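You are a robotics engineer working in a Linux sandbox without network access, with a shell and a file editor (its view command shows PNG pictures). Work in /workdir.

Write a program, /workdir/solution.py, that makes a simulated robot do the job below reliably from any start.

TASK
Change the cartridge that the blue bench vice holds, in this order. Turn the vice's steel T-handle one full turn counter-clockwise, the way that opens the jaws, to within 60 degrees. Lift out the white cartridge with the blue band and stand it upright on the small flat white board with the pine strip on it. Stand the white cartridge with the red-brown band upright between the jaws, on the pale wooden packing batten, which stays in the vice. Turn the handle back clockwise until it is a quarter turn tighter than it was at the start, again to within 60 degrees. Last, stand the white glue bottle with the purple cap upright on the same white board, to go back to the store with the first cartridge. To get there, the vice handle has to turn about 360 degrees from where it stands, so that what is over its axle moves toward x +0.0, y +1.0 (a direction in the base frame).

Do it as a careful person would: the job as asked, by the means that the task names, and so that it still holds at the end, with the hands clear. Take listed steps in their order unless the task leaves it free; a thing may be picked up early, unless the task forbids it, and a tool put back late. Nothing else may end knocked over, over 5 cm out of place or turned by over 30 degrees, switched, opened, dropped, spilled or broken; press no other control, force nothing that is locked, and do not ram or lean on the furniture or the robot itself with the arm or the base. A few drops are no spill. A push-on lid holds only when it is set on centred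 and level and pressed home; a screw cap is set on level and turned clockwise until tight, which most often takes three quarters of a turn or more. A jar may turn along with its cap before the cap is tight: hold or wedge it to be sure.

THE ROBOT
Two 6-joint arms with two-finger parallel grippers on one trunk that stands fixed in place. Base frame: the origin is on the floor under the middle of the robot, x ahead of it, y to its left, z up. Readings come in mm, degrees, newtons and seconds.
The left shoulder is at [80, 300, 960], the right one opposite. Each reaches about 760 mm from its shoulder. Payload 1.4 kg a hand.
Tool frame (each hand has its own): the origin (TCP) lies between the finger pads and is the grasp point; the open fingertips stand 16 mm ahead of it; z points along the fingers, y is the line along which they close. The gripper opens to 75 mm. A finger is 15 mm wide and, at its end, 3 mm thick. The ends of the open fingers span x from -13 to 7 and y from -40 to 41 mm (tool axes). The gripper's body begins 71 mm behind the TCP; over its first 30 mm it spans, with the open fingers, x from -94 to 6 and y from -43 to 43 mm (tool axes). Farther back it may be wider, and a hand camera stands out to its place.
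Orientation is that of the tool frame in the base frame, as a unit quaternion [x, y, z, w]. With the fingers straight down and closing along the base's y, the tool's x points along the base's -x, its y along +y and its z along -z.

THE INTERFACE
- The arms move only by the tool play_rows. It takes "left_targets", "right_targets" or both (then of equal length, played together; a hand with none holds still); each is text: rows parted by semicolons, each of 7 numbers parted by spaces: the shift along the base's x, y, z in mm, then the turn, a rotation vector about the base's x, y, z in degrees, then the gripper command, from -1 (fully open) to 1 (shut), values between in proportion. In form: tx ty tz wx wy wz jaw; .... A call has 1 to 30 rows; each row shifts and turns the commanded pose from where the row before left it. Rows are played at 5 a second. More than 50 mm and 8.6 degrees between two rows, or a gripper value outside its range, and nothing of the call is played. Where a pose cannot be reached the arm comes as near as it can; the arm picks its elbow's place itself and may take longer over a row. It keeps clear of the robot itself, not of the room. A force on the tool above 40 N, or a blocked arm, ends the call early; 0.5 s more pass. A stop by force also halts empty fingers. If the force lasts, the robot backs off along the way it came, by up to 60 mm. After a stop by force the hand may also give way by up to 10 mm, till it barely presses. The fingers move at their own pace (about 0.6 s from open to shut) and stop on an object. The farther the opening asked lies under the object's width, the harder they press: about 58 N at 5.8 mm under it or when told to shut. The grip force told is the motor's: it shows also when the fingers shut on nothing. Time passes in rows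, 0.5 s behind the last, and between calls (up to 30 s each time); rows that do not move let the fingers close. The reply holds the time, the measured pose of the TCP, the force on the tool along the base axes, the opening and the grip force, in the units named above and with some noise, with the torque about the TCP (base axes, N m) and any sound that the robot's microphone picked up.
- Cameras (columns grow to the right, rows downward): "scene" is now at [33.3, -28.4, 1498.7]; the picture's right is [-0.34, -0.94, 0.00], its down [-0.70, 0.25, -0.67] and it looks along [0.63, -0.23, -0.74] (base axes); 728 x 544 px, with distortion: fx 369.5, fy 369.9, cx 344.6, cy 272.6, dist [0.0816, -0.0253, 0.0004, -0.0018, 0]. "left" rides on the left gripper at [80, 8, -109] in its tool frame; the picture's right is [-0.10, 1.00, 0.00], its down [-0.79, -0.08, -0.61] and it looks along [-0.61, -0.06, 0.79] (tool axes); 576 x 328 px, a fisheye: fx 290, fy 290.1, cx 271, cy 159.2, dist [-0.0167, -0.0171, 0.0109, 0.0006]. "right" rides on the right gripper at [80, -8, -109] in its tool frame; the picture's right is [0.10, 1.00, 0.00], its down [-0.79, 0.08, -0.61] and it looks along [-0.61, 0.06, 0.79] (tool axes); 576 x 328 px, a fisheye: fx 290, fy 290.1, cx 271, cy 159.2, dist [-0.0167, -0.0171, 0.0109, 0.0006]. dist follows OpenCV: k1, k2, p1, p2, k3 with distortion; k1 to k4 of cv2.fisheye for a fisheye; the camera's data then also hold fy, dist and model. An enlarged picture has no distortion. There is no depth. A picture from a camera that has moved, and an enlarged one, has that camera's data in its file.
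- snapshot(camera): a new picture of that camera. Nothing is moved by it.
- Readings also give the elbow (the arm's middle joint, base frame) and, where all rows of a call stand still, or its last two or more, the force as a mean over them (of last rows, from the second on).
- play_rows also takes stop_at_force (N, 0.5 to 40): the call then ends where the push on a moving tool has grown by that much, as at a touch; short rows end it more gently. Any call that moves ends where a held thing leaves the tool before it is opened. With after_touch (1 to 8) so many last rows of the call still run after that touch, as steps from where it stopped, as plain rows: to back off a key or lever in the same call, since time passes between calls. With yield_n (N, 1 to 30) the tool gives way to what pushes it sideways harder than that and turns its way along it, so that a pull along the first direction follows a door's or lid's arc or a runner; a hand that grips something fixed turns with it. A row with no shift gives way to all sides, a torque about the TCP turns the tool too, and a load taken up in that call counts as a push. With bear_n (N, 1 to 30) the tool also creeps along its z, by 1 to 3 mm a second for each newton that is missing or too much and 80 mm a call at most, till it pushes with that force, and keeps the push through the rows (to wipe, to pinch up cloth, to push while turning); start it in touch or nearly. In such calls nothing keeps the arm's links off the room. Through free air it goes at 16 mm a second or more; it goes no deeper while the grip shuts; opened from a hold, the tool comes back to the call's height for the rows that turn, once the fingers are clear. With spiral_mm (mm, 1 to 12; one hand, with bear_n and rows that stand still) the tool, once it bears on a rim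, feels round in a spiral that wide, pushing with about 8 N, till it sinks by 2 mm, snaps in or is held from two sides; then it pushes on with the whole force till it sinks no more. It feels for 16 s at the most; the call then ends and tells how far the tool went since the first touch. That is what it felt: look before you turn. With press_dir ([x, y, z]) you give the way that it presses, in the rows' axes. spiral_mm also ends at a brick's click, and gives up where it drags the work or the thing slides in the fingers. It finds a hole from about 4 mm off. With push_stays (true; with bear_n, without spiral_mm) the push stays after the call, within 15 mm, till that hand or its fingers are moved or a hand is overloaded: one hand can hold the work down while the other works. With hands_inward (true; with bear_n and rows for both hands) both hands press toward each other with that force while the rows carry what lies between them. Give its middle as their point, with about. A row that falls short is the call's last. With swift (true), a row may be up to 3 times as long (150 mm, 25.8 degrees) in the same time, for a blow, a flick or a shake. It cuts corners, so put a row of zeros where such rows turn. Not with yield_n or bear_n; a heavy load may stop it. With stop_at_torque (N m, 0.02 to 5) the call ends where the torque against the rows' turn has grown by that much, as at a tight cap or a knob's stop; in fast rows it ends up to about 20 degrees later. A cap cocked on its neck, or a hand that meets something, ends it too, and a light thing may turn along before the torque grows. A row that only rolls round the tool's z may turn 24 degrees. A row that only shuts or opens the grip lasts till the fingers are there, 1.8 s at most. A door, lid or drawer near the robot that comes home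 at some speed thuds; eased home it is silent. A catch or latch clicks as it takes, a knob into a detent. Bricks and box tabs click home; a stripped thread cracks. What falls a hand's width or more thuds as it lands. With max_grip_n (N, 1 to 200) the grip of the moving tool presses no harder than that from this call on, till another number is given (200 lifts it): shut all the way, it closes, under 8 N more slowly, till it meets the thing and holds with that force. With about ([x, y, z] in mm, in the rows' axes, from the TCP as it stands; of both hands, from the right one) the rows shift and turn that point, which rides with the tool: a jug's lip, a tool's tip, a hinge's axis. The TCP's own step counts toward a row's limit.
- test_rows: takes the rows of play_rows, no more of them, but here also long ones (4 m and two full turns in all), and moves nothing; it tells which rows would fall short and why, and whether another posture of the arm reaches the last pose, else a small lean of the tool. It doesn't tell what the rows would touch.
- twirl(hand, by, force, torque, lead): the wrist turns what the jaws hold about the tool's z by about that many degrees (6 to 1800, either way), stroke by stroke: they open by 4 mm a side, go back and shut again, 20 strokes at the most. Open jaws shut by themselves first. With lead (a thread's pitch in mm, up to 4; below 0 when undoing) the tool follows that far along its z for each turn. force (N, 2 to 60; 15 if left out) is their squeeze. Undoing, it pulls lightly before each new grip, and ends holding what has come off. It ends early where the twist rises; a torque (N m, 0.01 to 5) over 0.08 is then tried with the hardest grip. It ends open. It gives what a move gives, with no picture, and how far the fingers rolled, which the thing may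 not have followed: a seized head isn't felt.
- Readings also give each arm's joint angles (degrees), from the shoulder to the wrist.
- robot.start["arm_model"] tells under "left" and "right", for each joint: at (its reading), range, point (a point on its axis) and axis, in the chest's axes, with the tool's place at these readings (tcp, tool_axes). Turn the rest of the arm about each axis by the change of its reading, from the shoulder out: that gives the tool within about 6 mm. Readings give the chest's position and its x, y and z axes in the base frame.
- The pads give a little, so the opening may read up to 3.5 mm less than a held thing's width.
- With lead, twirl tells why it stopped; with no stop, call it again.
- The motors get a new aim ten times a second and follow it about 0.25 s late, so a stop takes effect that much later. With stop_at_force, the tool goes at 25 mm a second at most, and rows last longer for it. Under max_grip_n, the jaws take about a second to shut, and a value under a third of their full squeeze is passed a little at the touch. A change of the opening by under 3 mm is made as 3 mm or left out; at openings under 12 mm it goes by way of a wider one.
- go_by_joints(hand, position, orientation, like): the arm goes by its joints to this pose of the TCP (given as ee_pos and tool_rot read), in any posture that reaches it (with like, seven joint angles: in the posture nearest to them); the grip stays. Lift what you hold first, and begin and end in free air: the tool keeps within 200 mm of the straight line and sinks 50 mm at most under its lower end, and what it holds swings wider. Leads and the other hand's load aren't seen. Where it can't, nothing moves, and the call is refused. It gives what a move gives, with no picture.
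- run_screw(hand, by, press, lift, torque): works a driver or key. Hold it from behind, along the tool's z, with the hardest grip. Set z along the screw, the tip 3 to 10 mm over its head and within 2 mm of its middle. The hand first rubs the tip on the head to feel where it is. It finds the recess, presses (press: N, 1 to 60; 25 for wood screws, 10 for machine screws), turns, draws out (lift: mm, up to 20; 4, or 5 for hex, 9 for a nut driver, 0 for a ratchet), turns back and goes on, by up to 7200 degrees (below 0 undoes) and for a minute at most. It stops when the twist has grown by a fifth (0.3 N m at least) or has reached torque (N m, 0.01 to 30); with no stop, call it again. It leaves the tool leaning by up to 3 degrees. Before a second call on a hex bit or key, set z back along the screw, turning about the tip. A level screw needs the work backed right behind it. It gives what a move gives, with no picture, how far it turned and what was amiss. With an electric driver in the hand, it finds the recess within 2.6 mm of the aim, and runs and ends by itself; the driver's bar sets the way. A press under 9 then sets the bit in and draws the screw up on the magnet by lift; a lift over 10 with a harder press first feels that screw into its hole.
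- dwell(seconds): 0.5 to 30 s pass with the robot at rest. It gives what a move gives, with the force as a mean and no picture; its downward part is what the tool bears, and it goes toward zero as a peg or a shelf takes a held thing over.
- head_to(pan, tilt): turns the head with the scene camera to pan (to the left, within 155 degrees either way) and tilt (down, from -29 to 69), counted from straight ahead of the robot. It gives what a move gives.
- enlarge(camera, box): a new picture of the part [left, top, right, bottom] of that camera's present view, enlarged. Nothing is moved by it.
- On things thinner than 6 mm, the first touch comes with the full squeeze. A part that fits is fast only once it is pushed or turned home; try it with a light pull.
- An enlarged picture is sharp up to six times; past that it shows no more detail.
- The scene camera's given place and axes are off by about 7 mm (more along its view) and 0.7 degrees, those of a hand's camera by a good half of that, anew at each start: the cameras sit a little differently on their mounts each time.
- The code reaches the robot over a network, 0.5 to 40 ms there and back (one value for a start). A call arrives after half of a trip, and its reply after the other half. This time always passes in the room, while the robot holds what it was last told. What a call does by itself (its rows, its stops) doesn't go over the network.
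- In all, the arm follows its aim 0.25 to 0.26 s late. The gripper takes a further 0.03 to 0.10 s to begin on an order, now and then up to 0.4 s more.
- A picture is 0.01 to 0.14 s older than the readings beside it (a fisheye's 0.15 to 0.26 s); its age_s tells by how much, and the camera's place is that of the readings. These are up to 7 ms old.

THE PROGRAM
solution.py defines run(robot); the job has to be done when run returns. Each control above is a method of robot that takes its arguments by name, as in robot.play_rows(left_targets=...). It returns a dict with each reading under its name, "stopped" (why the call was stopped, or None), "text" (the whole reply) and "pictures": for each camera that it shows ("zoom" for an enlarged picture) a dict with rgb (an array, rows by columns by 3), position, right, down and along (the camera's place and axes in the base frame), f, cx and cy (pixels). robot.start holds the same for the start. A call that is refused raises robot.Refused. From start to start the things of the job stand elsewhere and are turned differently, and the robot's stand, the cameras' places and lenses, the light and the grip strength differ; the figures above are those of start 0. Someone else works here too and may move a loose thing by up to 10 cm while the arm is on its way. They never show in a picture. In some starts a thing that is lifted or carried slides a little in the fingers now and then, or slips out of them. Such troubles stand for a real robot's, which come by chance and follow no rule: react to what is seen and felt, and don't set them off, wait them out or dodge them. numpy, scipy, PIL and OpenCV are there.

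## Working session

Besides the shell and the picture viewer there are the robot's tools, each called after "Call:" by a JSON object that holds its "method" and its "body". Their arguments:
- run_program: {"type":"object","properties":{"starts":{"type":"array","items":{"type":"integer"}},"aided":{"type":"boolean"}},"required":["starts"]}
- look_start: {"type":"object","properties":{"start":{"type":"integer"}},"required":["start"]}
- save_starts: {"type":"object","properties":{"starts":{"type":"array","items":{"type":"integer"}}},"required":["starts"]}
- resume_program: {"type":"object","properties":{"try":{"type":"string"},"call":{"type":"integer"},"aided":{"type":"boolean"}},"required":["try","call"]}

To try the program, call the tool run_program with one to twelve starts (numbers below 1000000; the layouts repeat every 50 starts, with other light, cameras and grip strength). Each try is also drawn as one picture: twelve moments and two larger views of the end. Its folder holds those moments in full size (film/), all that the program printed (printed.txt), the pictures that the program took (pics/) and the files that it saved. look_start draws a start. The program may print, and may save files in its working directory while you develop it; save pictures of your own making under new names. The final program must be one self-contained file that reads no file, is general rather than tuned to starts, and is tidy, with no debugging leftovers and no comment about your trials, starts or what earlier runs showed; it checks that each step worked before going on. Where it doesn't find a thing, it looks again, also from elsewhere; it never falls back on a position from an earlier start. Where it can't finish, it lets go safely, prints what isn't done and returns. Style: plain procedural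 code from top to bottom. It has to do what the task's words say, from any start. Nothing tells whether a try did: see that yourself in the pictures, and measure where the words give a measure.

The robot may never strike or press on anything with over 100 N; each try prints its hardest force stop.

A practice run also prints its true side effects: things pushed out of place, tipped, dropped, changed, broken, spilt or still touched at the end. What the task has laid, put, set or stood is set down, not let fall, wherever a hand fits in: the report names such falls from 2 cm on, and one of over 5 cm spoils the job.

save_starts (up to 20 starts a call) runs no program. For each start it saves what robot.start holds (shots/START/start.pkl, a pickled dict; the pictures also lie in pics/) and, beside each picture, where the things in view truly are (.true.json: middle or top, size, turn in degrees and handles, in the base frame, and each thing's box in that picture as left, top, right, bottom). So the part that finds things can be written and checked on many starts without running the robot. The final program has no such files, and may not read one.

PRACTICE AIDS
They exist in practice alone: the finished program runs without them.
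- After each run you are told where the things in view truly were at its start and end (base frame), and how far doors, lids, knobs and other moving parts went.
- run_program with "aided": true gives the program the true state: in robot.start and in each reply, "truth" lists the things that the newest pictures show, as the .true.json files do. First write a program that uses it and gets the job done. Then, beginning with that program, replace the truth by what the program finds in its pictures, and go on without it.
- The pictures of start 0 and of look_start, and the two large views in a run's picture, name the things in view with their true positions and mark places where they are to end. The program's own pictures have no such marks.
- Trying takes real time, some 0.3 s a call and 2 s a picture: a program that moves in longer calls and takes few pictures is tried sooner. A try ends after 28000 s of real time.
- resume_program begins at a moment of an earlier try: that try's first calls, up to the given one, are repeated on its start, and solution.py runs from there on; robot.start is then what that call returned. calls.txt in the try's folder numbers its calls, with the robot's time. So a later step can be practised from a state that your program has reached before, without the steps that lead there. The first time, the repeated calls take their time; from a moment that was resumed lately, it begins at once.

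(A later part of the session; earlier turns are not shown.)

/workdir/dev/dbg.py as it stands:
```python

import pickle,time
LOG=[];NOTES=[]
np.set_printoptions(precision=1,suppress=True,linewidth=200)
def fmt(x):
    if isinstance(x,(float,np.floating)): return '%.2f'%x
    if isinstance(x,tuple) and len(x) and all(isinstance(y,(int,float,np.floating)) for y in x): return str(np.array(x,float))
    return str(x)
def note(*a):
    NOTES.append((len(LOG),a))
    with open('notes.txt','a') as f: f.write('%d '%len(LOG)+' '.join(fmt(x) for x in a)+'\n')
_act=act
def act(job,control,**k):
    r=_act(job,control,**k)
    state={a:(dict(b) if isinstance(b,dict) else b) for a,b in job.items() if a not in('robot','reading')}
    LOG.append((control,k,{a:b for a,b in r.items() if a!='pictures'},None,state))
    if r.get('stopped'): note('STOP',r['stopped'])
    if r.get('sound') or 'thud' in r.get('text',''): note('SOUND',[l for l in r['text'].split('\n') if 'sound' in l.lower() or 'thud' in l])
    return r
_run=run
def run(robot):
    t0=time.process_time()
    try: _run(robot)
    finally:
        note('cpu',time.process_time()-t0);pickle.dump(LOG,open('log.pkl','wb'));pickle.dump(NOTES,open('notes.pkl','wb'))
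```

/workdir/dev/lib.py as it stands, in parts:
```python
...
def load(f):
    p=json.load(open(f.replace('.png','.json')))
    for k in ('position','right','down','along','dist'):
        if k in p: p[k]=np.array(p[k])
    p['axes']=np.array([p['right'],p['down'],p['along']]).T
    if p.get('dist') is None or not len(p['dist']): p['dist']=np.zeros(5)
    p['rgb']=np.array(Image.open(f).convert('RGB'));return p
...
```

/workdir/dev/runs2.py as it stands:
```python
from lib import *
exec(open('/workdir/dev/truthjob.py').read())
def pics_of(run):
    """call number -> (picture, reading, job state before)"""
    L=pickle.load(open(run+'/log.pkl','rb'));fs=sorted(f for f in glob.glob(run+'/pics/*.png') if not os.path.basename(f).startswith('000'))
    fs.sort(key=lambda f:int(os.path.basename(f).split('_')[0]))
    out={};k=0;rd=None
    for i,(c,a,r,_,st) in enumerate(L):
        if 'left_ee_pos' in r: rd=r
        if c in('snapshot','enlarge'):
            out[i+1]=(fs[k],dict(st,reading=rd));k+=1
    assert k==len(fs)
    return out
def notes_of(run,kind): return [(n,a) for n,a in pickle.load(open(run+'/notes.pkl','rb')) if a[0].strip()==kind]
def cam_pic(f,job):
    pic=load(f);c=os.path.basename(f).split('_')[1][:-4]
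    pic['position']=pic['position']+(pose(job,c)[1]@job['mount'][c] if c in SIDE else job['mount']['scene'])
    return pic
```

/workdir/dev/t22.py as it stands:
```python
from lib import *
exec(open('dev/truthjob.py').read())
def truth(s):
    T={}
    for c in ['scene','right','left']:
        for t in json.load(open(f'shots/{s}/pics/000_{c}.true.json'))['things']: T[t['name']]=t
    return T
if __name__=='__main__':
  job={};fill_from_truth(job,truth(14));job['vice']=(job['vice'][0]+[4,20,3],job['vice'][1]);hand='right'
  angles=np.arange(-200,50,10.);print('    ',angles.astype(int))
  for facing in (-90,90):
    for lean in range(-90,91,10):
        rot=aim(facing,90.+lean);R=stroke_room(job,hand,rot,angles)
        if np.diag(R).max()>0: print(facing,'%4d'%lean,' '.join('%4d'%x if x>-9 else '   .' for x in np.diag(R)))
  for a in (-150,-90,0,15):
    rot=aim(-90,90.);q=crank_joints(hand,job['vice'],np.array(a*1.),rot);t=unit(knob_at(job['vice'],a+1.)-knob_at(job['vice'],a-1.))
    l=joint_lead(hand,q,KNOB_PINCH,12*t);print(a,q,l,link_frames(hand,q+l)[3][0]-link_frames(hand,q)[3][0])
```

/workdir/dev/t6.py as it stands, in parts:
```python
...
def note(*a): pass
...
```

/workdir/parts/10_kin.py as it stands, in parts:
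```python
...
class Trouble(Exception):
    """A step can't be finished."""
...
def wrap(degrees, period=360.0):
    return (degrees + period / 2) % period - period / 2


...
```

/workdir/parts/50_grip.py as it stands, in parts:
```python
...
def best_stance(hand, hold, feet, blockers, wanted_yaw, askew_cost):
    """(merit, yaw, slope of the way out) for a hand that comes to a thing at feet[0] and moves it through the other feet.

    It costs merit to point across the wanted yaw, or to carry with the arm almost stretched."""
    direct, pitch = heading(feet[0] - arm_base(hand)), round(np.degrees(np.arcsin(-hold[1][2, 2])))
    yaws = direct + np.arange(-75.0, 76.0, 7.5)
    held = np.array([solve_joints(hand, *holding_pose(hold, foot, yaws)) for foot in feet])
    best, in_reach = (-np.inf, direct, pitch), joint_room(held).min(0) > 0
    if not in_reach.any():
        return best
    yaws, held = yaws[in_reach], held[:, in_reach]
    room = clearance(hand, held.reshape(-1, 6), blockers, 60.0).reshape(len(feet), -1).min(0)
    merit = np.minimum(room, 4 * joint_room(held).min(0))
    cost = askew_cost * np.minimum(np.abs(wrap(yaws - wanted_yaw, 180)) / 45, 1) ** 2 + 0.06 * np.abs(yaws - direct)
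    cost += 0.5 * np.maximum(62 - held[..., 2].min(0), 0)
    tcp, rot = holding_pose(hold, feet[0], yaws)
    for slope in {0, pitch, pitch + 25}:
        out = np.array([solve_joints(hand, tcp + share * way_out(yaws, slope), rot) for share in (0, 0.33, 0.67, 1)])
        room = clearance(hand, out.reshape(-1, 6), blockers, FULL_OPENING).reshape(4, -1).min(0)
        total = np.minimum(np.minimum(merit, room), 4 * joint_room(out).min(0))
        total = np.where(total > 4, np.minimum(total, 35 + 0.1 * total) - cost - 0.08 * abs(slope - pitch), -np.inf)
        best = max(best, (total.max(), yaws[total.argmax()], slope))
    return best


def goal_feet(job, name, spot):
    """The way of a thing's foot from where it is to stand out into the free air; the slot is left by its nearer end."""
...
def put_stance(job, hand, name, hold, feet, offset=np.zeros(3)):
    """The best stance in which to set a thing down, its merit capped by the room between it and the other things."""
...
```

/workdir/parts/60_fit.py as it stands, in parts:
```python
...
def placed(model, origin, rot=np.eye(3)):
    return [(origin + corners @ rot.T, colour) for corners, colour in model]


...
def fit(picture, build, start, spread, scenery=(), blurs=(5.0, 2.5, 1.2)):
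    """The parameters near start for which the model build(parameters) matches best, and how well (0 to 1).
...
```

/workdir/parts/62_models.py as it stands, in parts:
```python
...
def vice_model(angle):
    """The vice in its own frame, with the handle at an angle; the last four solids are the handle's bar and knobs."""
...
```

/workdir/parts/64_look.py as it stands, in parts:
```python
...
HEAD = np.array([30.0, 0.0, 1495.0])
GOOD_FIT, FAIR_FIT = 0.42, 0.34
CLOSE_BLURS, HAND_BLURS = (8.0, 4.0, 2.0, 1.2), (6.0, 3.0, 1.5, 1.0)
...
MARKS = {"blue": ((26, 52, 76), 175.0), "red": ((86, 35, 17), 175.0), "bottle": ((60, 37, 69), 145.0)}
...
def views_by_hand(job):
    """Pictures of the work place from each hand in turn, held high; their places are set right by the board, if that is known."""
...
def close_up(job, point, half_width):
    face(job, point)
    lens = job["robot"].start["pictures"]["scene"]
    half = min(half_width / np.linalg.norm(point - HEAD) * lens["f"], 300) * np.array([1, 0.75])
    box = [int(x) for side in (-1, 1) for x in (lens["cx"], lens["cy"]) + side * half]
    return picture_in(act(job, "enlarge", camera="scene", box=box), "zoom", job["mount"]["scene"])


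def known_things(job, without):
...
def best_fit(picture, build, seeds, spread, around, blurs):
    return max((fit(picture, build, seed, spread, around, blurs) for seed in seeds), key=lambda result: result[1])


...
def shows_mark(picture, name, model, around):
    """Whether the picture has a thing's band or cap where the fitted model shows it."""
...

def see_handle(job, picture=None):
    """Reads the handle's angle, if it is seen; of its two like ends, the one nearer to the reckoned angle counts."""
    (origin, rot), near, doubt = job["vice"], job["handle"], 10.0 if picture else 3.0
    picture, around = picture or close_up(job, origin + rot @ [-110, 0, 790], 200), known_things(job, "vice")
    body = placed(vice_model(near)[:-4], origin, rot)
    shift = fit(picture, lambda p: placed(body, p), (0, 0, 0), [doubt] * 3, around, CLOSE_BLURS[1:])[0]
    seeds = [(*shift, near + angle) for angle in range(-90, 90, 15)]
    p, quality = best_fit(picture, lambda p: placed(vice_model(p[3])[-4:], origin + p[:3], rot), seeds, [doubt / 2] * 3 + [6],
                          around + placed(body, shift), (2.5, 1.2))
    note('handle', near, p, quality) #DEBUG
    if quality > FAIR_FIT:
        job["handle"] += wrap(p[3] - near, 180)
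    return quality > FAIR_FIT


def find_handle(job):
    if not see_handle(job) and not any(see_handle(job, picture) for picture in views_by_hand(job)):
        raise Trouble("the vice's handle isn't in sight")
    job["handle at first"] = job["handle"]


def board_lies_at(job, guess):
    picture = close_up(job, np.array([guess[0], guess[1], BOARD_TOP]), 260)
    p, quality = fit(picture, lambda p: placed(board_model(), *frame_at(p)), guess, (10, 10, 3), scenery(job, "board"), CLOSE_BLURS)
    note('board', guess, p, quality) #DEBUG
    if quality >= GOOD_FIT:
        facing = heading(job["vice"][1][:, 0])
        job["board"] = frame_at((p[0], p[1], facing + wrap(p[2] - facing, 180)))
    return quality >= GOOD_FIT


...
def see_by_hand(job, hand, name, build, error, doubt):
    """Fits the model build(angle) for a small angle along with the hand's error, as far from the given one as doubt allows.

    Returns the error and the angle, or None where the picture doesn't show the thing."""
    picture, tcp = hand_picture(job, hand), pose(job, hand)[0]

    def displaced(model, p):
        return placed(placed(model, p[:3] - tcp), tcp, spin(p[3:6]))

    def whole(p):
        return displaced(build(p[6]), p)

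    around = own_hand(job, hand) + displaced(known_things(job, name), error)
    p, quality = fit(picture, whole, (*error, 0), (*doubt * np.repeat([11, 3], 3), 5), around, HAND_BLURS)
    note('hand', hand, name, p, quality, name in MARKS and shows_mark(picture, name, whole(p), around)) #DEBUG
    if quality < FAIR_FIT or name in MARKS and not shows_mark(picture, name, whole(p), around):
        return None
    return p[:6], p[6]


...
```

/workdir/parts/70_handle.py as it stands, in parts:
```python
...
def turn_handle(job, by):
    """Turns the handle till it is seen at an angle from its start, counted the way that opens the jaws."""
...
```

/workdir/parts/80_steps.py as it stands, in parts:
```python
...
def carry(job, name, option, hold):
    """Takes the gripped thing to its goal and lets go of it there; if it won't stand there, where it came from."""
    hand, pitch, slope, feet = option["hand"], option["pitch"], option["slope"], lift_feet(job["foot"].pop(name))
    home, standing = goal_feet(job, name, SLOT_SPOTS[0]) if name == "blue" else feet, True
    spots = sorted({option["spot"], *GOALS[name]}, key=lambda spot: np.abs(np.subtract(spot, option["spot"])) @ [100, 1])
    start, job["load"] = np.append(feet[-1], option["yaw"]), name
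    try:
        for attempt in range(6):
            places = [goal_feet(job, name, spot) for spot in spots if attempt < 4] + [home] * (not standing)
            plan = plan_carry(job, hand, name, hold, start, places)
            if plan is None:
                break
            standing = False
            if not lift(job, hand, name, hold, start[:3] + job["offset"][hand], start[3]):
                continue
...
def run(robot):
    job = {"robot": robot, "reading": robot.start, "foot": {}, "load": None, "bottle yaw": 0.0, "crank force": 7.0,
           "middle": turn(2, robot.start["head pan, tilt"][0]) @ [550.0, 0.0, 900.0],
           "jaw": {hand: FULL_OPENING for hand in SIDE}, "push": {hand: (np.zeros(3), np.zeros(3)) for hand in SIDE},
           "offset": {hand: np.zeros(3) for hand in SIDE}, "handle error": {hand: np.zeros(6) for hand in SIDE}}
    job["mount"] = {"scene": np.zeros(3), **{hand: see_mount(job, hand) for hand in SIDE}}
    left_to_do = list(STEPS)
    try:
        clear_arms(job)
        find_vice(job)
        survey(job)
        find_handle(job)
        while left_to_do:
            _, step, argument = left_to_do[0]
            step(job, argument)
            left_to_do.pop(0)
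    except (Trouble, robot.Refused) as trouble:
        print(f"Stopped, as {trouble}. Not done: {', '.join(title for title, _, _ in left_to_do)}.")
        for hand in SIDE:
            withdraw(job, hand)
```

```bash
cd /workdir && python3 - <<'E'
import re
def sub(f,a,b):
    s=open(f).read();assert s.count(a)==1,(f,a,s.count(a));open(f,'w').write(s.replace(a,b))
s=open('parts/64_look.py').read()
i,j=s.index('def see_handle('),s.index('def board_lies_at(')
s=s[:i]+'''def shows_handle(job, picture, near, doubt):
    """Notes the handle's angle if a picture shows it; of its two like ends, the one nearer to the given angle counts."""
    (origin, rot), around = job["vice"], known_things(job, "vice")
    body = placed(vice_model(near)[:-4], origin, rot)
    shift = fit(picture, lambda p: placed(body, p), (0, 0, 0), [doubt] * 3, around, CLOSE_BLURS[1:])[0]
    seeds = [(*shift, near + angle) for angle in range(-90, 90, 15)]
    p, quality = best_fit(picture, lambda p: placed(vice_model(p[3])[-4:], origin + p[:3], rot), seeds, [doubt / 2] * 3 + [6],
                          around + placed(body, shift), (2.5, 1.2))
    note('handle', near, p, quality) #DEBUG
    if quality > FAIR_FIT:
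        job["handle"] = near + wrap(p[3] - near, 180)
    return quality > FAIR_FIT


def see_handle(job):
    """Reads how far the handle is turned: roughly by the travel of the jaw since the first look, then finely by its bar."""
    (origin, rot), near = job["vice"], job["handle"]
    picture = close_up(job, origin + rot @ [-110, 0, 790], 200)
    p, quality = fit(picture, lambda p: placed(vice_model(p[3])[:-4], origin + p[:3], rot), (0, 0, 0, near), (3, 3, 3, 250),
                     known_things(job, "vice"), (*CLOSE_BLURS[1:], 0.8))
    if quality > FAIR_FIT:
        by_jaw = p[3] - job.setdefault("jaw bias", p[3] - near)
        note('jaw', near, by_jaw, quality) #DEBUG
        near = by_jaw + np.clip(near - by_jaw, -30, 30)
    seen = shows_handle(job, picture, near, 3.0) or any(shows_handle(job, view, near, 10.0) for view in views_by_hand(job))
    if not seen and ("handle at first" not in job or abs(near - job["handle"]) > 60):
        raise Trouble("the vice's handle isn't in sight")
    job.setdefault("handle at first", job["handle"])


'''+s[j:]
open('parts/64_look.py','w').write(s)
sub('parts/80_steps.py','find_handle(job)','see_handle(job)')
sub('parts/64_look.py','GOOD_FIT, FAIR_FIT = 0.42, 0.34','GOOD_FIT, FAIR_FIT, POOR_FIT = 0.42, 0.34, 0.2')
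sub('parts/64_look.py','''    if quality < FAIR_FIT or name in MARKS and not shows_mark(picture, name, whole(p), around):
        return None
    return p[:6], p[6]''','''    seen = quality > POOR_FIT and shows_mark(picture, name, whole(p), around) if name in MARKS else quality > FAIR_FIT
    return (p[:6], p[6]) if seen else None''')
sub('parts/64_look.py','''    Returns the error and the angle, or None where the picture doesn't show the thing."""''','''    Returns the error and the angle, or None where the picture doesn't show the thing.
    A white thing's outline may be faint against the room behind it, so its coloured mark decides."""''')
sub('parts/50_grip.py','''    cost += 0.5 * np.maximum(62 - held[..., 2].min(0), 0)''','''    cost += np.interp(held[..., 2].min(0), (20, 48, 62), (63, 7, 0))''')
sub('parts/80_steps.py','''    start, job["load"] = np.append(feet[-1], option["yaw"]), name
''','''    spots.sort(key=lambda spot: -min(put_stance(job, hand, name, hold, goal_feet(job, name, spot), job["offset"][hand])[0], 12))
    start, job["load"] = np.append(feet[-1], option["yaw"]), name
''')
E
cat dev/t6.py | head -50; cat dev/truthjob.py
cd dev && cat > w2.py <<'E'
from runs2 import *
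res=[]
for run in sorted(glob.glob('/workdir/runs/01[3-6]_*')):
    try: P=pics_of(run);N=notes_of(run,'handle')
    except Exception as e: continue
    out=[];base=None
    for n,a in N:
        if n not in P or 'zoom' not in P[n][0]: continue
        f,job=P[n];pic=cam_pic(f,job);ang=a[1]+wrap(a[2][3]-a[1],180) if a[3]>.34 else a[1];origin,rot=job['vice']
        e=[]
        for off in (0,-180,400) if base is not None else (0,):
            p,q=fit(pic,lambda p: placed(vice_model(p[3])[:-4],origin+p[:3],rot),(0,0,0,ang+off),(3,3,3,250),known_things(job,'vice'),(*CLOSE_BLURS[1:],0.8))
            if base is None: base=p[3]-ang
            e.append(p[3]-base-ang)
        out.append('%4.0f: %s q%.2f'%(ang,np.round(e),q))
    print(os.path.basename(run),' | '.join(out),flush=True)
E
time python3 w2.py
```

```text
from t22 import *
import time
def note(*a): pass
def plan(job):
    out='';worst=99
    for name in ('blue','blue','red','bottle'):
        if in_place(job,name): continue
        o=best_option(job,name)[1]
        if o is None: return out+' | FAIL '+name,-99
        h=o['hand'];feet=goal_feet(job,name,o['spot'])
        pl=plan_carry(job,h,name,planned_hold(name,o['pitch']),np.r_[lift_feet(job['foot'][name])[-1],o['yaw']],[feet])
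        if pl is None: return out+' | NOROUTE '+name,-99
        out+=f" | {name} {o['merit']:3.0f} {h[0]} p{o['pitch']:2.0f} y{o['yaw']:4.0f},{pl[1]:4.0f} s{o['spot']} n{len(pl[3])}"
        job['foot'][name]=feet[0];worst=min(worst,o['merit'])
    return out,worst
def job_of(s,shift=(0,0,0)):
    job={'offset':{h:np.zeros(3) for h in SIDE}};fill_from_truth(job,truth(s));shift=np.array(shift,float)
    for k in ('vice','board'): job[k]=(job[k][0]+shift,job[k][1])
    job['foot']={n:f+shift for n,f in job['foot'].items()}
    return job
if __name__=='__main__':
  for s in eval(sys.argv[1]):
    for shift in eval(sys.argv[2]):
        job=job_of(s,(*shift,0));t0=time.time();v,b=job['vice'],job['board']
        head=f"{s:2d} v{v[0][:2].round()} yaw{heading(v[1][:,0]):3.0f} b{((b[0]-v[0])@v[1])[:2].round()}"
        print(head,plan(job)[0],'%.1f'%(time.time()-t0),flush=True)
NAMES={'blue':'silicone cartridge','red':'adhesive cartridge','bottle':'glue bottle'}
def fill_from_truth(job,T):
    u=np.array(T['vice handle']['axis']);B=turn(2,heading(u));O=np.array(T['vice handle']['pivot'])+153*B[:,0];O[2]=0
    job['vice']=(O,B);job['board']=(np.array([*T['cleated board']['centre'][:2],0.]),B);job['handle']=0.
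    job['foot']={n:np.array([*T[m]['centre'][:2],T[m]['foot_top_z'][0]]) for n,m in NAMES.items()}
    job['bottle yaw']=T['glue bottle']['yaw']
013_start2   -1: [0.] q0.61 |  356: [-5. -5. 16.] q0.58 |  -82: [-9.  7. 33.] q0.58
013_start3    1: [0.] q0.61 |  365: [-41. -47. -19.] q0.60 |  323: [-36. -29. -31.] q0.60 |  -83: [-20. -19.  -7.] q0.59
013_start4    1: [0.] q0.57 |  361: [-21. -17.  -4.] q0.55 |  -83: [-3.  6. 27.] q0.54
013_start5    0: [0.] q0.59 |  367: [-24. -13.  -1.] q0.60 |   56: [-15. -13.  -5.] q0.58 |  -85: [-23.   5. -12.] q0.59
013_start6    0: [0.] q0.53 |  357: [-1. 20.  7.] q0.53 |  -87: [18. 28. 27.] q0.52
013_start7    0: [0.] q0.59 |  372: [-3.  4. 11.] q0.58 |  -88: [ 4.  0. 10.] q0.59
014_start10   -2: [0.] q0.62 |  361: [-12.   8.  20.] q0.61 |  -86: [-2. -2.  4.] q0.60
014_start11   -1: [0.] q0.61 |  359: [ 10.  -3. -22.] q0.61 |  -81: [31. 25. 39.] q0.61
014_start12   -1: [0.] q0.58 |  366: [  0. -11.  18.] q0.59 |  -85: [ 5.  3. 22.] q0.59
014_start15   -0: [0.] q0.60 |  361: [-31. -24. -23.] q0.59 |  -84: [-27.  -6.  21.] q0.60
014_start16   -0: [0.] q0.62 |  357: [16.  6. 46.] q0.61 |   21: [18. -0. -1.] q0.62 |  -84: [12.  7. 34.] q0.62
014_start2   -1: [0.] q0.60 |  350: [ 7. -4. 20.] q0.61 |  -83: [ 13. -19.  14.] q0.60
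014_start8    1: [0.] q0.57 |  368: [-8.  1. 34.] q0.56 |  -88: [19. 16. 23.] q0.56
014_start9   -1: [0.] q0.60 |  375: [-9. -6.  6.] q0.62 |  -88: [-8.  5. 16.] q0.60
015_start15    0: [0.] q0.60
015_start6   -0: [0.] q0.52
015_start7    0: [0.] q0.60
016_start15    0: [0.] q0.60 |  358: [-8.  2. 27.] q0.60 |   46: [  4. -10.  26.] q0.60 |  -81: [31. 17. 36.] q0.61
016_start17    0: [0.] q0.50 |  356: [  2. -11.  22.] q0.50 |  -86: [-13.  17.  47.] q0.51
016_start18   -1: [0.] q0.58 |  358: [-21. -12.  -3.] q0.58 |  -86: [-14. -10.   9.] q0.58
016_start19   -0: [0.] q0.59 |  353: [-9. 12. 12.] q0.60 |  144: [340. 338. 356.] q0.60 |  -88: [336. 348. 369.] q0.60
016_start2   -1: [0.] q0.59 |  358: [18.  9. 15.] q0.60 |  -83: [ 5.  9. 31.] q0.58
016_start20   -3: [0.] q0.59 |  370: [-2. 10. 27.] q0.59 |  -95: [ 3. -1. 15.] q0.57
016_start21   -1: [0.] q0.57 |  352: [-3. 13. 25.] q0.57 |  -84: [17. 37. 18.] q0.59
016_start22   -0: [0.] q0.60 |   73: [18. 15. 14.] q0.61 |  372: [15. -5. 21.] q0.60 |  -83: [-17.  21.  20.] q0.60
016_start23    0: [0.] q0.58 |  357: [15.  8. 19.] q0.59 |  -78: [4. 7. 9.] q0.60
016_start26   -1: [0.] q0.63 |  376: [-24. -17. -10.] q0.63 |  -87: [-11. -23.  -3.] q0.62
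real	0m51.490s
user	1m40.197s
sys	0m1.387s
```

```bash
cd /workdir && ls dev | tr '\n' ' '; cat dev/build.sh; cd dev; python3 t6.py "range(30)" "[(0,0)]" | cut -c1-220
```

```text
P4.pkl base.py build.sh calls.py cam.py cam_part.py dbg.py e1.py e2.py e3.py e4.py e5.py e6.py e7.py e8.py gaps.py handfit0.pkl handfit1.pkl k0.py kin.py lib.py mk_rock.py mont.py mounts.pkl runs.py runs2.py s1.py s2.py s3.py s4.py s5.py s6.py shape.py sight.pkl sum.sh t1.py t10.py t11.py t12.py t2.py t20.py t21.py t22.py t23.py t24.py t3.py t4.py t5.py t6.py t7.py t8.py t9.py tags.py truthjob.py u1.py u2.py u3.py u4.py u5.py u6.py u7.py v1.py v10.py v11.py v12.py v13.py v14.py v15.py v2.py v3.py v4.py v5.py v6.py v7.py v8.py v9.py w1.py w2.py #!/bin/sh
cd /workdir; cat parts/[1-8]*.py $1 dev/dbg.py > solution.py; python3 -c "import ast;ast.parse(open('solution.py').read())"Traceback (most recent call last):
  File "/workdir/dev/t6.py", line 1, in <module>
    from t22 import *
  File "/workdir/dev/t22.py", line 2, in <module>
    exec(open('dev/truthjob.py').read())
         ~~~~^^^^^^^^^^^^^^^^^^^
FileNotFoundError: [Errno 2] No such file or directory: 'dev/truthjob.py'
```

```bash
cd /workdir && python3 dev/t6.py "range(30)" "[(0,0)]" | cut -c1-220; cat > dev/x19.py <<'E'

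def run(robot):
    import pickle
    L=pickle.load(open('/workdir/runs/016_start19/log.pkl','rb'))
    job=dict(L[226][4],robot=robot,reading=robot.start)
    job['jaw bias']=-10.0
    see_handle(job)
    turn_handle(job,-90.0)
E
```

```text
 0 v[ 461. -460.] yaw  0 b[209. 157.]  | blue  51 r p24 y -19,  -6 s(-1, -55) n1 | red  25 r p32 y  25, -20 s(0, 12) n2 | bottle  41 r p34 y  86,  11 s(-1, 105) n1 10.4
 1 v[ 411. -460.] yaw  0 b[209. 134.]  | blue  51 r p24 y -22,  -9 s(-1, -55) n1 | red  45 r p24 y -12, -23 s(0, 12) n2 | bottle  39 r p34 y  76,   9 s(-1, 105) n2 13.4
 2 v[ 686. -106.] yaw 45 b[210. 162.]  | blue  22 r p16 y  19,  22 s(0, 62) n1 | blue  46 l p 8 y -24,   6 s(-1, 0) n1 | red  47 r p 8 y  61,  18 s(0, 12) n1 | bottle  37 l p34 y  58, -35 s(-1, 105) n2 10.0
 3 v[651. -70.] yaw 45 b[209. 117.]  | blue  47 l p 8 y -32,   6 s(-1, 0) n1 | red  46 l p 8 y  23, -32 s(0, 12) n1 | bottle  44 l p34 y  22, -34 s(-1, 105) n2 5.8
 4 v[616. -35.] yaw 45 b[209. 116.]  | blue  44 l p 8 y -31,  31 s(-1, 0) n1 | red  48 r p16 y  52,  27 s(0, 12) n1 | bottle  40 l p34 y  60, -31 s(-1, 105) n2 6.1
 5 v[ 461. -460.] yaw  0 b[209. 138.]  | blue  53 r p24 y -19,  -2 s(-1, 0) n1 | red  51 r p24 y  32, -20 s(0, 12) n1 | bottle  36 r p34 y  34, -36 s(-1, 105) n1 8.0
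 6 v[ 511. -210.] yaw  0 b[209. 179.]  | blue  49 r p16 y  21,  20 s(-1, -55) n1 | red  48 l p16 y -13, -48 s(0, 12) n2 | bottle  36 l p34 y -71, -21 s(-1, 105) n2 6.1
 7 v[ 361. -560.] yaw  0 b[185.  60.]  | blue  53 r p32 y -38, -25 s(-1, 0) n1 | red  48 r p24 y  11, -40 s(0, 12) n1 | bottle  39 r p34 y -58, -73 s(-1, 105) n2 8.8
 8 v[ 411. -510.] yaw  0 b[163.  60.]  | blue  52 r p24 y -28, -18 s(-1, 0) n2 | red  37 r p16 y -35, -22 s(0, 12) n2 | bottle  26 r p34 y  15, -64 s(-1, 120) n1 12.4
 9 v[ 411. -510.] yaw  0 b[209. 178.]  | blue  50 r p24 y -13, -10 s(-1, -55) n1 | red  29 r p40 y  74,  -7 s(0, 12) n2 | bottle  42 r p28 y -31,   8 s(-1, 105) n2 13.4
10 v[ 461. -510.] yaw  0 b[209. 180.]  | blue  50 r p24 y -10,  -9 s(-1, -55) n1 | red  48 r p24 y  28, -26 s(0, 12) n1 | bottle  41 r p34 y  10,   8 s(-1, 105) n1 10.9
11 v[616. -35.] yaw 45 b[171.  61.]  | blue  49 l p16 y -31,  -5 s(-1, 0) n1 | red  46 l p16 y -28, -16 s(0, 12) n2 | bottle  45 l p28 y  -3, -31 s(-1, 105) n2 8.6
12 v[ 461. -510.] yaw  0 b[209. 165.]  | blue  51 r p24 y -18, -10 s(-1, -55) n1 | red  50 r p24 y  28, -19 s(0, 12) n1 | bottle  41 r p34 y  -7,   6 s(-1, 105) n2 9.2
13 v[686. -35.] yaw 45 b[210. 144.]  | blue  43 l p 8 y -28,  11 s(-1, 0) n1 | red  46 l p 8 y   4, -28 s(0, 12) n1 | bottle  43 l p34 y  35, -36 s(-1, 105) n1 4.0
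14 v[ 361. -510.] yaw  0 b[209. 105.]  | blue  50 r p24 y -32, -20 s(-1, -55) n1 | red  30 r p40 y  68, -11 s(0, 12) n2 | bottle  42 r p28 y -31,   0 s(-1, 105) n2 13.4
15 v[ 686. -106.] yaw 45 b[170.  60.]  | blue  22 r p16 y  19,  22 s(0, 62) n1 | blue  43 l p 0 y -24, -23 s(-1, 25) n1 | red  45 r p 8 y  54,  18 s(0, 12) n1 | bottle  35 l p34 y  39, -27 s(-1, 120) n1 10.7
16 v[686. -35.] yaw 45 b[209. 164.]  | blue  43 l p 8 y -28,   4 s(-1, 0) n1 | red  45 l p 8 y  13, -28 s(0, 12) n2 | bottle  34 l p34 y -38, -26 s(-1, 120) n1 3.3
17 v[ 511. -210.] yaw  0 b[209.  75.]  | blue  51 r p24 y  29,  15 s(-1, 0) n1 | red  49 l p16 y -17, -48 s(0, 12) n1 | bottle  25 l p28 y  -8, -28 s(-1, 120) n1 3.0
18 v[ 461. -460.] yaw  0 b[209. 135.]  | blue  53 r p24 y -19,  -3 s(-1, 0) n1 | red  52 r p24 y  28, -20 s(0, 12) n1 | bottle  12 r p28 y   9, -13 s(-1, 120) n1 7.6
19 v[686. -35.] yaw 45 b[172.  60.]  | blue  35 l p 0 y -35,  -3 s(-1, 0) n1 | red  44 l p 8 y   5, -20 s(0, 12) n2 | bottle  42 l p34 y -49, -36 s(-1, 105) n2 5.0
20 v[ 361. -510.] yaw  0 b[209. 109.]  | blue  52 r p40 y -32, -13 s(-1, 0) n1 | red  51 r p24 y  30, -37 s(0, -12) n2 | bottle  25 r p34 y  16, -58 s(-1, 120) n1 11.3
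21 v[ 686. -106.] yaw 45 b[210.  86.]  | blue  22 r p16 y  19,  22 s(0, 62) n1 | blue  38 l p 0 y -24,   4 s(-1, 25) n1 | red  41 r p 0 y  60,  33 s(0, 12) n2 | bottle  35 l p34 y -76, -30 s(-1, 120) n1 10.8
22 v[ 361. -510.] yaw  0 b[209.  98.]  | blue  50 r p24 y -32, -20 s(-1, -55) n1 | red  46 r p24 y -19, -37 s(0, -12) n3 | bottle  36 r p28 y -55,  -1 s(-1, 105) n2 19.9
23 v[ 686. -106.] yaw 45 b[166.  60.]  | blue  22 r p16 y  19,  22 s(0, 62) n1 | blue  42 l p 0 y -24, -16 s(-1, 25) n1 | red  27 r p 8 y  39,  18 s(0, 12) n3 | bottle  37 l p22 y  16,  -5 s(-1, 120) n1 21.0
24 v[ 361. -510.] yaw  0 b[209. 124.]  | blue  50 r p24 y -32, -17 s(-1, -55) n1 | red  32 r p24 y -22, -33 s(0, 12) n2 | bottle  42 r p28 y   5,   2 s(-1, 105) n1 21.4
25 v[651. -70.] yaw 45 b[209. 140.]  | blue  36 l p 0 y -39,  12 s(-1, -55) n1 | red  47 r p 8 y  59,  22 s(0, 12) n2 | bottle  43 l p34 y -47, -36 s(-1, 55) n2 9.1
26 v[ 461. -510.] yaw  0 b[209. 144.]  | blue  51 r p24 y -25, -12 s(-1, -55) n1 | red  18 r p24 y -18, -26 s(0, 12) n2 | bottle  41 r p34 y  79,   4 s(-1, 105) n1 16.4
27 v[ 511. -210.] yaw  0 b[209. 183.]  | blue  49 r p16 y  21,  13 s(-1, -55) n2 | red  47 l p16 y -11, -48 s(0, 12) n1 | bottle  39 l p34 y -12, -21 s(-1, 105) n1 4.2
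28 v[ 411. -510.] yaw  0 b[209. 183.]  | blue  50 r p24 y -13,  -9 s(-1, -55) n2 | red  24 r p 8 y -33, -29 s(0, 12) n2 | bottle  41 r p34 y  12,   9 s(-1, 105) n2 15.9
29 v[ 411. -510.] yaw  0 b[168.  60.]  | blue  49 r p16 y -28, -29 s(-1, -105) n1 | red  51 r p24 y  -6, -29 s(0, 12) n2 | bottle  33 r p34 y -50,  -6 s(-1, 105) n1 20.5
```

```bash
cd /workdir && sh dev/build.sh dev/x19.py
```

```text
(no output)
```

Call:
{"method": "resume_program", "body": {"try": "runs/016_start19", "call": 227}}

```text
start 19: the program crashed; ended at 401 s after 1 calls; force stops 1, the hardest at 40 N; side effects: none; picture: runs/022_start19/film.png
truly, at the start (base frame, mm): vice handle middle [574.0, -148.0, 777.0], turned to 720.0 degrees (shut 0.0, open 4900.0); silicone cartridge middle [672.0, -20.0, 940.0], turned 45.0 degrees; cleated board middle [765.0, 129.0, 868.0], turned 135.0 degrees; adhesive cartridge middle [491.0, 334.0, 977.0], turned -126.0 degrees; pale batten middle [687.0, -35.0, 808.0], turned 45.0 degrees; glue bottle middle [533.0, 201.0, 947.0], turned 124.0 degrees; vice jaw middle [659.0, -62.0, 813.0], slid to 6.0 (shut -2.0, open 55.0)
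truly, at the end (base frame, mm): vice handle middle [570.0, -151.0, 777.0], turned to 216.5 degrees (shut 0.0, open 4900.0); silicone cartridge middle [719.0, 87.0, 995.0], turned 77.0 degrees; cleated board middle [765.0, 129.0, 868.0], turned 135.0 degrees; adhesive cartridge middle [681.0, -29.0, 940.0], turned -159.0 degrees; pale batten middle [687.0, -35.0, 808.0], turned 45.0 degrees; glue bottle middle [533.0, 201.0, 947.0], turned 124.0 degrees
truly, parts that move: vice handle turns from 0 (shut) to 4900 (open) degrees: 720 at the start, 216.5 to 720 on the way, 216.5 at the end; vice jaw slides from -2 (shut) to 55 (open) mm: 6 at the start, 0.4 to 6 on the way, 0.4 at the end
Traceback (most recent call last):
  File "solution.py", line 1588, in run
    try: _run(robot)
         ~~~~^^^^^^^
  File "solution.py", line 1564, in run
    see_handle(job)
    ~~~~~~~~~~^^^^^
  File "solution.py", line 986, in see_handle
    picture = close_up(job, origin + rot @ [-110, 0, 790], 200)
  File "solution.py", line 848, in close_up
    lens = job["robot"].start["pictures"]["scene"]
           ~~~~~~~~~~~~~~~~~~~~~~~~~~~~~~^^^^^^^^^
KeyError: 'scene'
```

```bash
cd /workdir && sed -i "s/    job\['jaw bias'\]=-10.0/    job['jaw bias']=-10.0;robot.start['pictures']=robot.snapshot(camera='scene')['pictures']/" dev/x19.py && sh dev/build.sh dev/x19.py
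```

```text
(no output)
```

Call:
{"method": "resume_program", "body": {"try": "runs/016_start19", "call": 227}}

```text
start 19: the program ran to its end; ended at 635 s after 132 calls; force stops 1, the hardest at 40 N; side effects: none; picture: runs/023_start19/film.png
truly, at the start (base frame, mm): vice handle middle [574.0, -148.0, 777.0], turned to 720.0 degrees (shut 0.0, open 4900.0); silicone cartridge middle [672.0, -20.0, 940.0], turned 45.0 degrees; cleated board middle [765.0, 129.0, 868.0], turned 135.0 degrees; adhesive cartridge middle [491.0, 334.0, 977.0], turned -126.0 degrees; pale batten middle [687.0, -35.0, 808.0], turned 45.0 degrees; glue bottle middle [533.0, 201.0, 947.0], turned 124.0 degrees; vice jaw middle [659.0, -62.0, 813.0], slid to 6.0 (shut -2.0, open 55.0)
truly, at the end (base frame, mm): vice handle middle [574.0, -147.0, 777.0], turned to 801.5 degrees (shut 0.0, open 4900.0); silicone cartridge middle [719.0, 87.0, 995.0], turned 77.0 degrees; cleated board middle [765.0, 129.0, 868.0], turned 135.0 degrees; adhesive cartridge middle [682.0, -28.0, 940.0], turned -165.0 degrees; pale batten middle [687.0, -34.0, 808.0], turned 45.0 degrees; glue bottle middle [533.0, 201.0, 947.0], turned 124.0 degrees
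truly, parts that move: vice handle turns from 0 (shut) to 4900 (open) degrees: 720 at the start, 216.5 to 801.5 on the way, 801.5 at the end; vice jaw slides from -2 (shut) to 55 (open) mm: 6 at the start, 0.4 to 6.9 on the way, 6.9 at the end
```

```bash
cd /workdir && grep -v crank runs/023_start19/notes.txt | cut -c1-200; sh dev/build.sh
```

```text
2 jaw 58.68 473.54 0.60
2 handle 443.54 [  0.6  -0.3  -1.1 504. ] 0.59
2 stroke right -24 -36.04 -86.04 503.96
4 hand right vice [-2.5  7.7  5.   0.9 -2.   1.8 -3.9] 0.58 False
8   pinched 17.80 [ 13.   57.4  52.5  54.4 -19.4  53.5]
13 stroke right -24 95.53 -84.47 455.53
15 hand right vice [-4.6 12.3  5.6  1.6 -0.9  1.8  5.6] 0.58 False
22   pinched 18.40 [ 27.6  51.3  82.3  36.5 -21.3  69.3]
34 stroke right -24 97.56 -82.44 277.56
37 hand right vice [-5.3 12.6  4.4  1.6 -1.4  1.4  6.3] 0.60 False
41   pinched 18.40 [ 27.6  52.4  81.2  36.9 -22.   69.6]
53 stroke right -24 100.03 -89.97 100.03
55 hand right vice [-4.9 12.1  5.4  1.7 -1.   1.5  5.2] 0.60 False
59   pinched 18.60 [ 27.5  52.8  79.7  38.1 -21.5  69.5]
63 STOP stopped in row 6 (right hand): the held thing left the tool; the commanded pose is now the measured one
68 jaw 69.26 139.66 0.58
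68 handle 109.66 [ -1.2   0.3   0.9 144.9] 0.59
68 stroke right -24 -35.10 -80.10 144.90
71 hand right vice [-2.1  5.7  3.7  1.4 -2.1  1.6 -0.9] 0.59 False
76   pinched 18.40 [ 13.2  57.2  52.2  54.5 -18.5  54. ]
81 stroke right -24 103.12 -91.88 103.12
83 hand right vice [-5.7 13.   4.8  1.6 -1.3  1.5  1.7] 0.60 False
88   pinched 18.60 [ 27.7  52.6  80.6  37.  -21.9  69.4]
92 STOP stopped in row 6 (right hand): the force on the tool passed its limit at 40 N (the readings are from after the stop); the commanded pose is now the measured one
97 jaw 82.49 107.55 0.58
97 handle 82.49 [ -0.8  -0.2  -0.2 128.3] 0.55
97 stroke right -24 -51.67 -81.67 128.33
101 hand right vice [-0.9  7.2  4.   1.  -1.9  1.7 -1. ] 0.59 False
104   pinched 18.40 [ 11.9  62.3  46.   55.6 -19.2  52.5]
109 stroke right -24 97.09 -87.91 97.09
111 hand right vice [-5.4 11.9  4.5  1.7 -1.3  1.6  4.8] 0.60 False
115   pinched 18.40 [ 27.5  52.1  80.9  37.  -21.4  69.4]
131 jaw -86.71 -71.36 0.58
131 handle -86.71 [ -1.3   1.   -1.7 -83.4] 0.52
131 cpu 28.05
```

```bash
cd /workdir && python3 - <<'E'
import glob,pickle,numpy as np,os
np.set_printoptions(precision=1,suppress=True,linewidth=200)
for run in sorted(glob.glob('runs/0[12][0-9]_*')):
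    try: N=pickle.load(open(run+'/notes.pkl','rb'))
    except Exception: continue
    out=[];cur=None
    for n,a in N:
        k=a[0].strip()
        if k=='stroke': cur=['%s%d %d>%d'%(a[1][0],a[2],a[3],a[4])];out.append(cur)
        elif k in('blue','red','bottle'): cur=None
        elif k=='STOP' and cur is not None: cur.append('!'+a[1].split(':')[1][:14])
    if out: print(os.path.basename(run),' | '.join(' '.join(c) for c in out))
E
```

```text
Traceback (most recent call last):
  File "<stdin>", line 9, in <module>
TypeError: %d format: a real number is required, not numpy.ndarray
```

```bash
cd /workdir && python3 - <<'E'
import glob,pickle,numpy as np,os
np.set_printoptions(precision=1,suppress=True,linewidth=200)
for run in sorted(glob.glob('runs/0[012][0-9]_*')):
    try: N=pickle.load(open(run+'/notes.pkl','rb'))
    except Exception: continue
    out=[];cur=None
    for n,a in N:
        k=a[0].strip()
        if k=='stroke':
            try: cur=['%s%d %d>%d'%(a[1][0],a[2],a[3],a[4])]
            except Exception: cur=['?']
            out.append(cur)
        elif k in('blue','red','bottle'): cur=None
        elif k=='STOP' and cur is not None: cur.append('!'+a[1].split(':')[1][:14])
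    if out and out[0]!=['?']: print(os.path.basename(run),' | '.join(' '.join(c) for c in out))
E
```

```text
012_start1 r0 0>39 | r40 -143>41 | r16 -127>52 | r16 -126>-1 | r16 14>-130 | r40 49>-150 | r0 28>-91
012_start14 r24 0>29 | r32 -151>18 | r16 -127>17 | r40 -158>-143 | r24 -144>0 | r24 -3>-143 | r40 -145>-160 | r24 16>-143 | r40 -142>-157 | r-8 19>-90
012_start63 r-24 0>94 | r-32 -86>103 | r-32 -76>-1 | r-24 -9>-84 | r-32 95>-74 | r-24 105>-89
012_start64 r24 -1>23 | r32 -155>24 | r16 -129>20 | r40 -156>-141 | r24 -138>-3 | r24 2>-142 | r40 -144>-159 | r32 21>-153 | r0 28>-91
012_start7 r8 0>85 | r8 -95>69 | r0 -110>0 | r0 10>-94 | r8 86>-118 | r0 60>-89
013_start2 r-24 -1>93 | r-24 -85>94 | r-24 -83>-3 | r-24 -4>-84 | r-24 94>-80 | r-24 99>-90
013_start3 r-8 1>91 | r-16 -88>91 | r-16 -87>2 | r-8 4>-90 | r-16 -37>-87 | r-16 92>-87 | r-16 90>-89
013_start4 r0 1>91 | r0 -89>90 | r0 -90>0 | r0 0>-89 | r0 89>-90 | r0 90>-89
013_start5 r0 0>90 | r0 -87>87 | r0 -91>-1 | r0 6>-88 | r0 91>-88 | r0 92>-87 ! the force on  | r0 55>-89
013_start6 r0 0>90 | r0 -89>90 | r0 -91>-1 | r0 -2>-87 | r0 90>-89 | r0 89>-90
013_start7 r8 0>85 | r8 -96>88 | r0 -90>0 | r0 12>-92 | r8 87>-97 | r8 83>-91
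014_start10 r0 -1>88 | r0 -91>88 | r0 -92>-2 | r0 0>-89 | r0 91>-88 | r0 90>-89
014_start11 r0 0>89 | r0 -91>88 | r0 -93>1 | r0 -1>-91 | r0 86>-88 | r-16 95>-89
014_start12 r0 0>89 | r0 -90>89 | r0 -90>0 | r0 6>-88 | r0 89>-90 | r0 89>-90
014_start15 r-24 0>94 | r-24 -84>95 | r-24 -84>0 | r-24 1>-83 | r-24 97>-82 | r-24 98>-91
014_start16 r-24 0>94 | r-24 -85>94 | r-24 -85>0 | r-24 -3>-83 | r-24 95>-84 | r-24 94>-90 ! the arm was b | r-24 21>-88
014_start2 r-24 -1>93 | r-24 -85>94 | r-24 -83>-3 | r-24 -9>-84 | r-24 92>-82 | r-24 98>-91
014_start8 r0 0>45 | r24 -133>71 | r0 -107>2 | r0 7>-107 | r16 76>-133 | r0 49>-90
014_start9 r0 0>89 | r0 -89>45 | r16 -132>-2 | r8 15>-119 | r24 59>-135 | r24 48>-91
016_start15 r-24 0>95 | r-24 -85>94 | r-24 -85>0 | r-24 -1>-86 | r-24 90>-84 | r-24 95>-89 ! the arm was b | r-24 45>-89
016_start17 r0 0>90 | r0 -90>89 | r0 -89>0 | r0 -4>-89 | r0 90>-89 | r0 91>-88
016_start18 r0 -1>88 | r0 -90>89 | r0 -92>-2 | r0 -1>-91 | r0 91>-88 | r0 90>-89
016_start19 r-24 0>94 | r-24 -84>95 | r-24 -83>1 | r-24 -6>-86 | r-24 92>-82 | r-24 98>-91 ! the force on  | r-24 -35>-80 | r-24 100>-89
016_start2 r-24 -1>93 | r-24 -85>94 | r-24 -84>0 | r-24 -1>-86 | r-24 91>-78 | r-24 102>-92
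016_start20 r24 -2>27 | r32 -153>26 | r32 -149>-124 | r16 -126>-1 | r8 10>-119 | r32 -121>-151 | r32 24>-155 | r0 20>-94
016_start21 r-24 0>94 | r-24 -84>95 | r-24 -82>-2 | r-24 -8>-83 | r-24 95>-84 | r-24 93>-91
016_start22 r24 0>39 | r32 -140>29 | r24 -107>37 | r24 -143>1 | r32 12>-152 | r32 21>-153 | r0 30>-89
016_start23 r-24 0>95 | r-24 -85>94 | r-24 -84>0 | r-24 -2>-82 | r-24 96>-83 | r-24 96>-88
016_start26 r0 0>89 | r0 -90>89 | r0 -89>0 | r0 16>-88 | r0 91>-88 | r0 93>-91
023_start19 r-24 -36>-86 | r-24 95>-84 | r-24 97>-82 | r-24 100>-89 ! the held thin | r-24 -35>-80 | r-24 103>-91 ! the force on  | r-24 -51>-81 | r-24 97>-87
```

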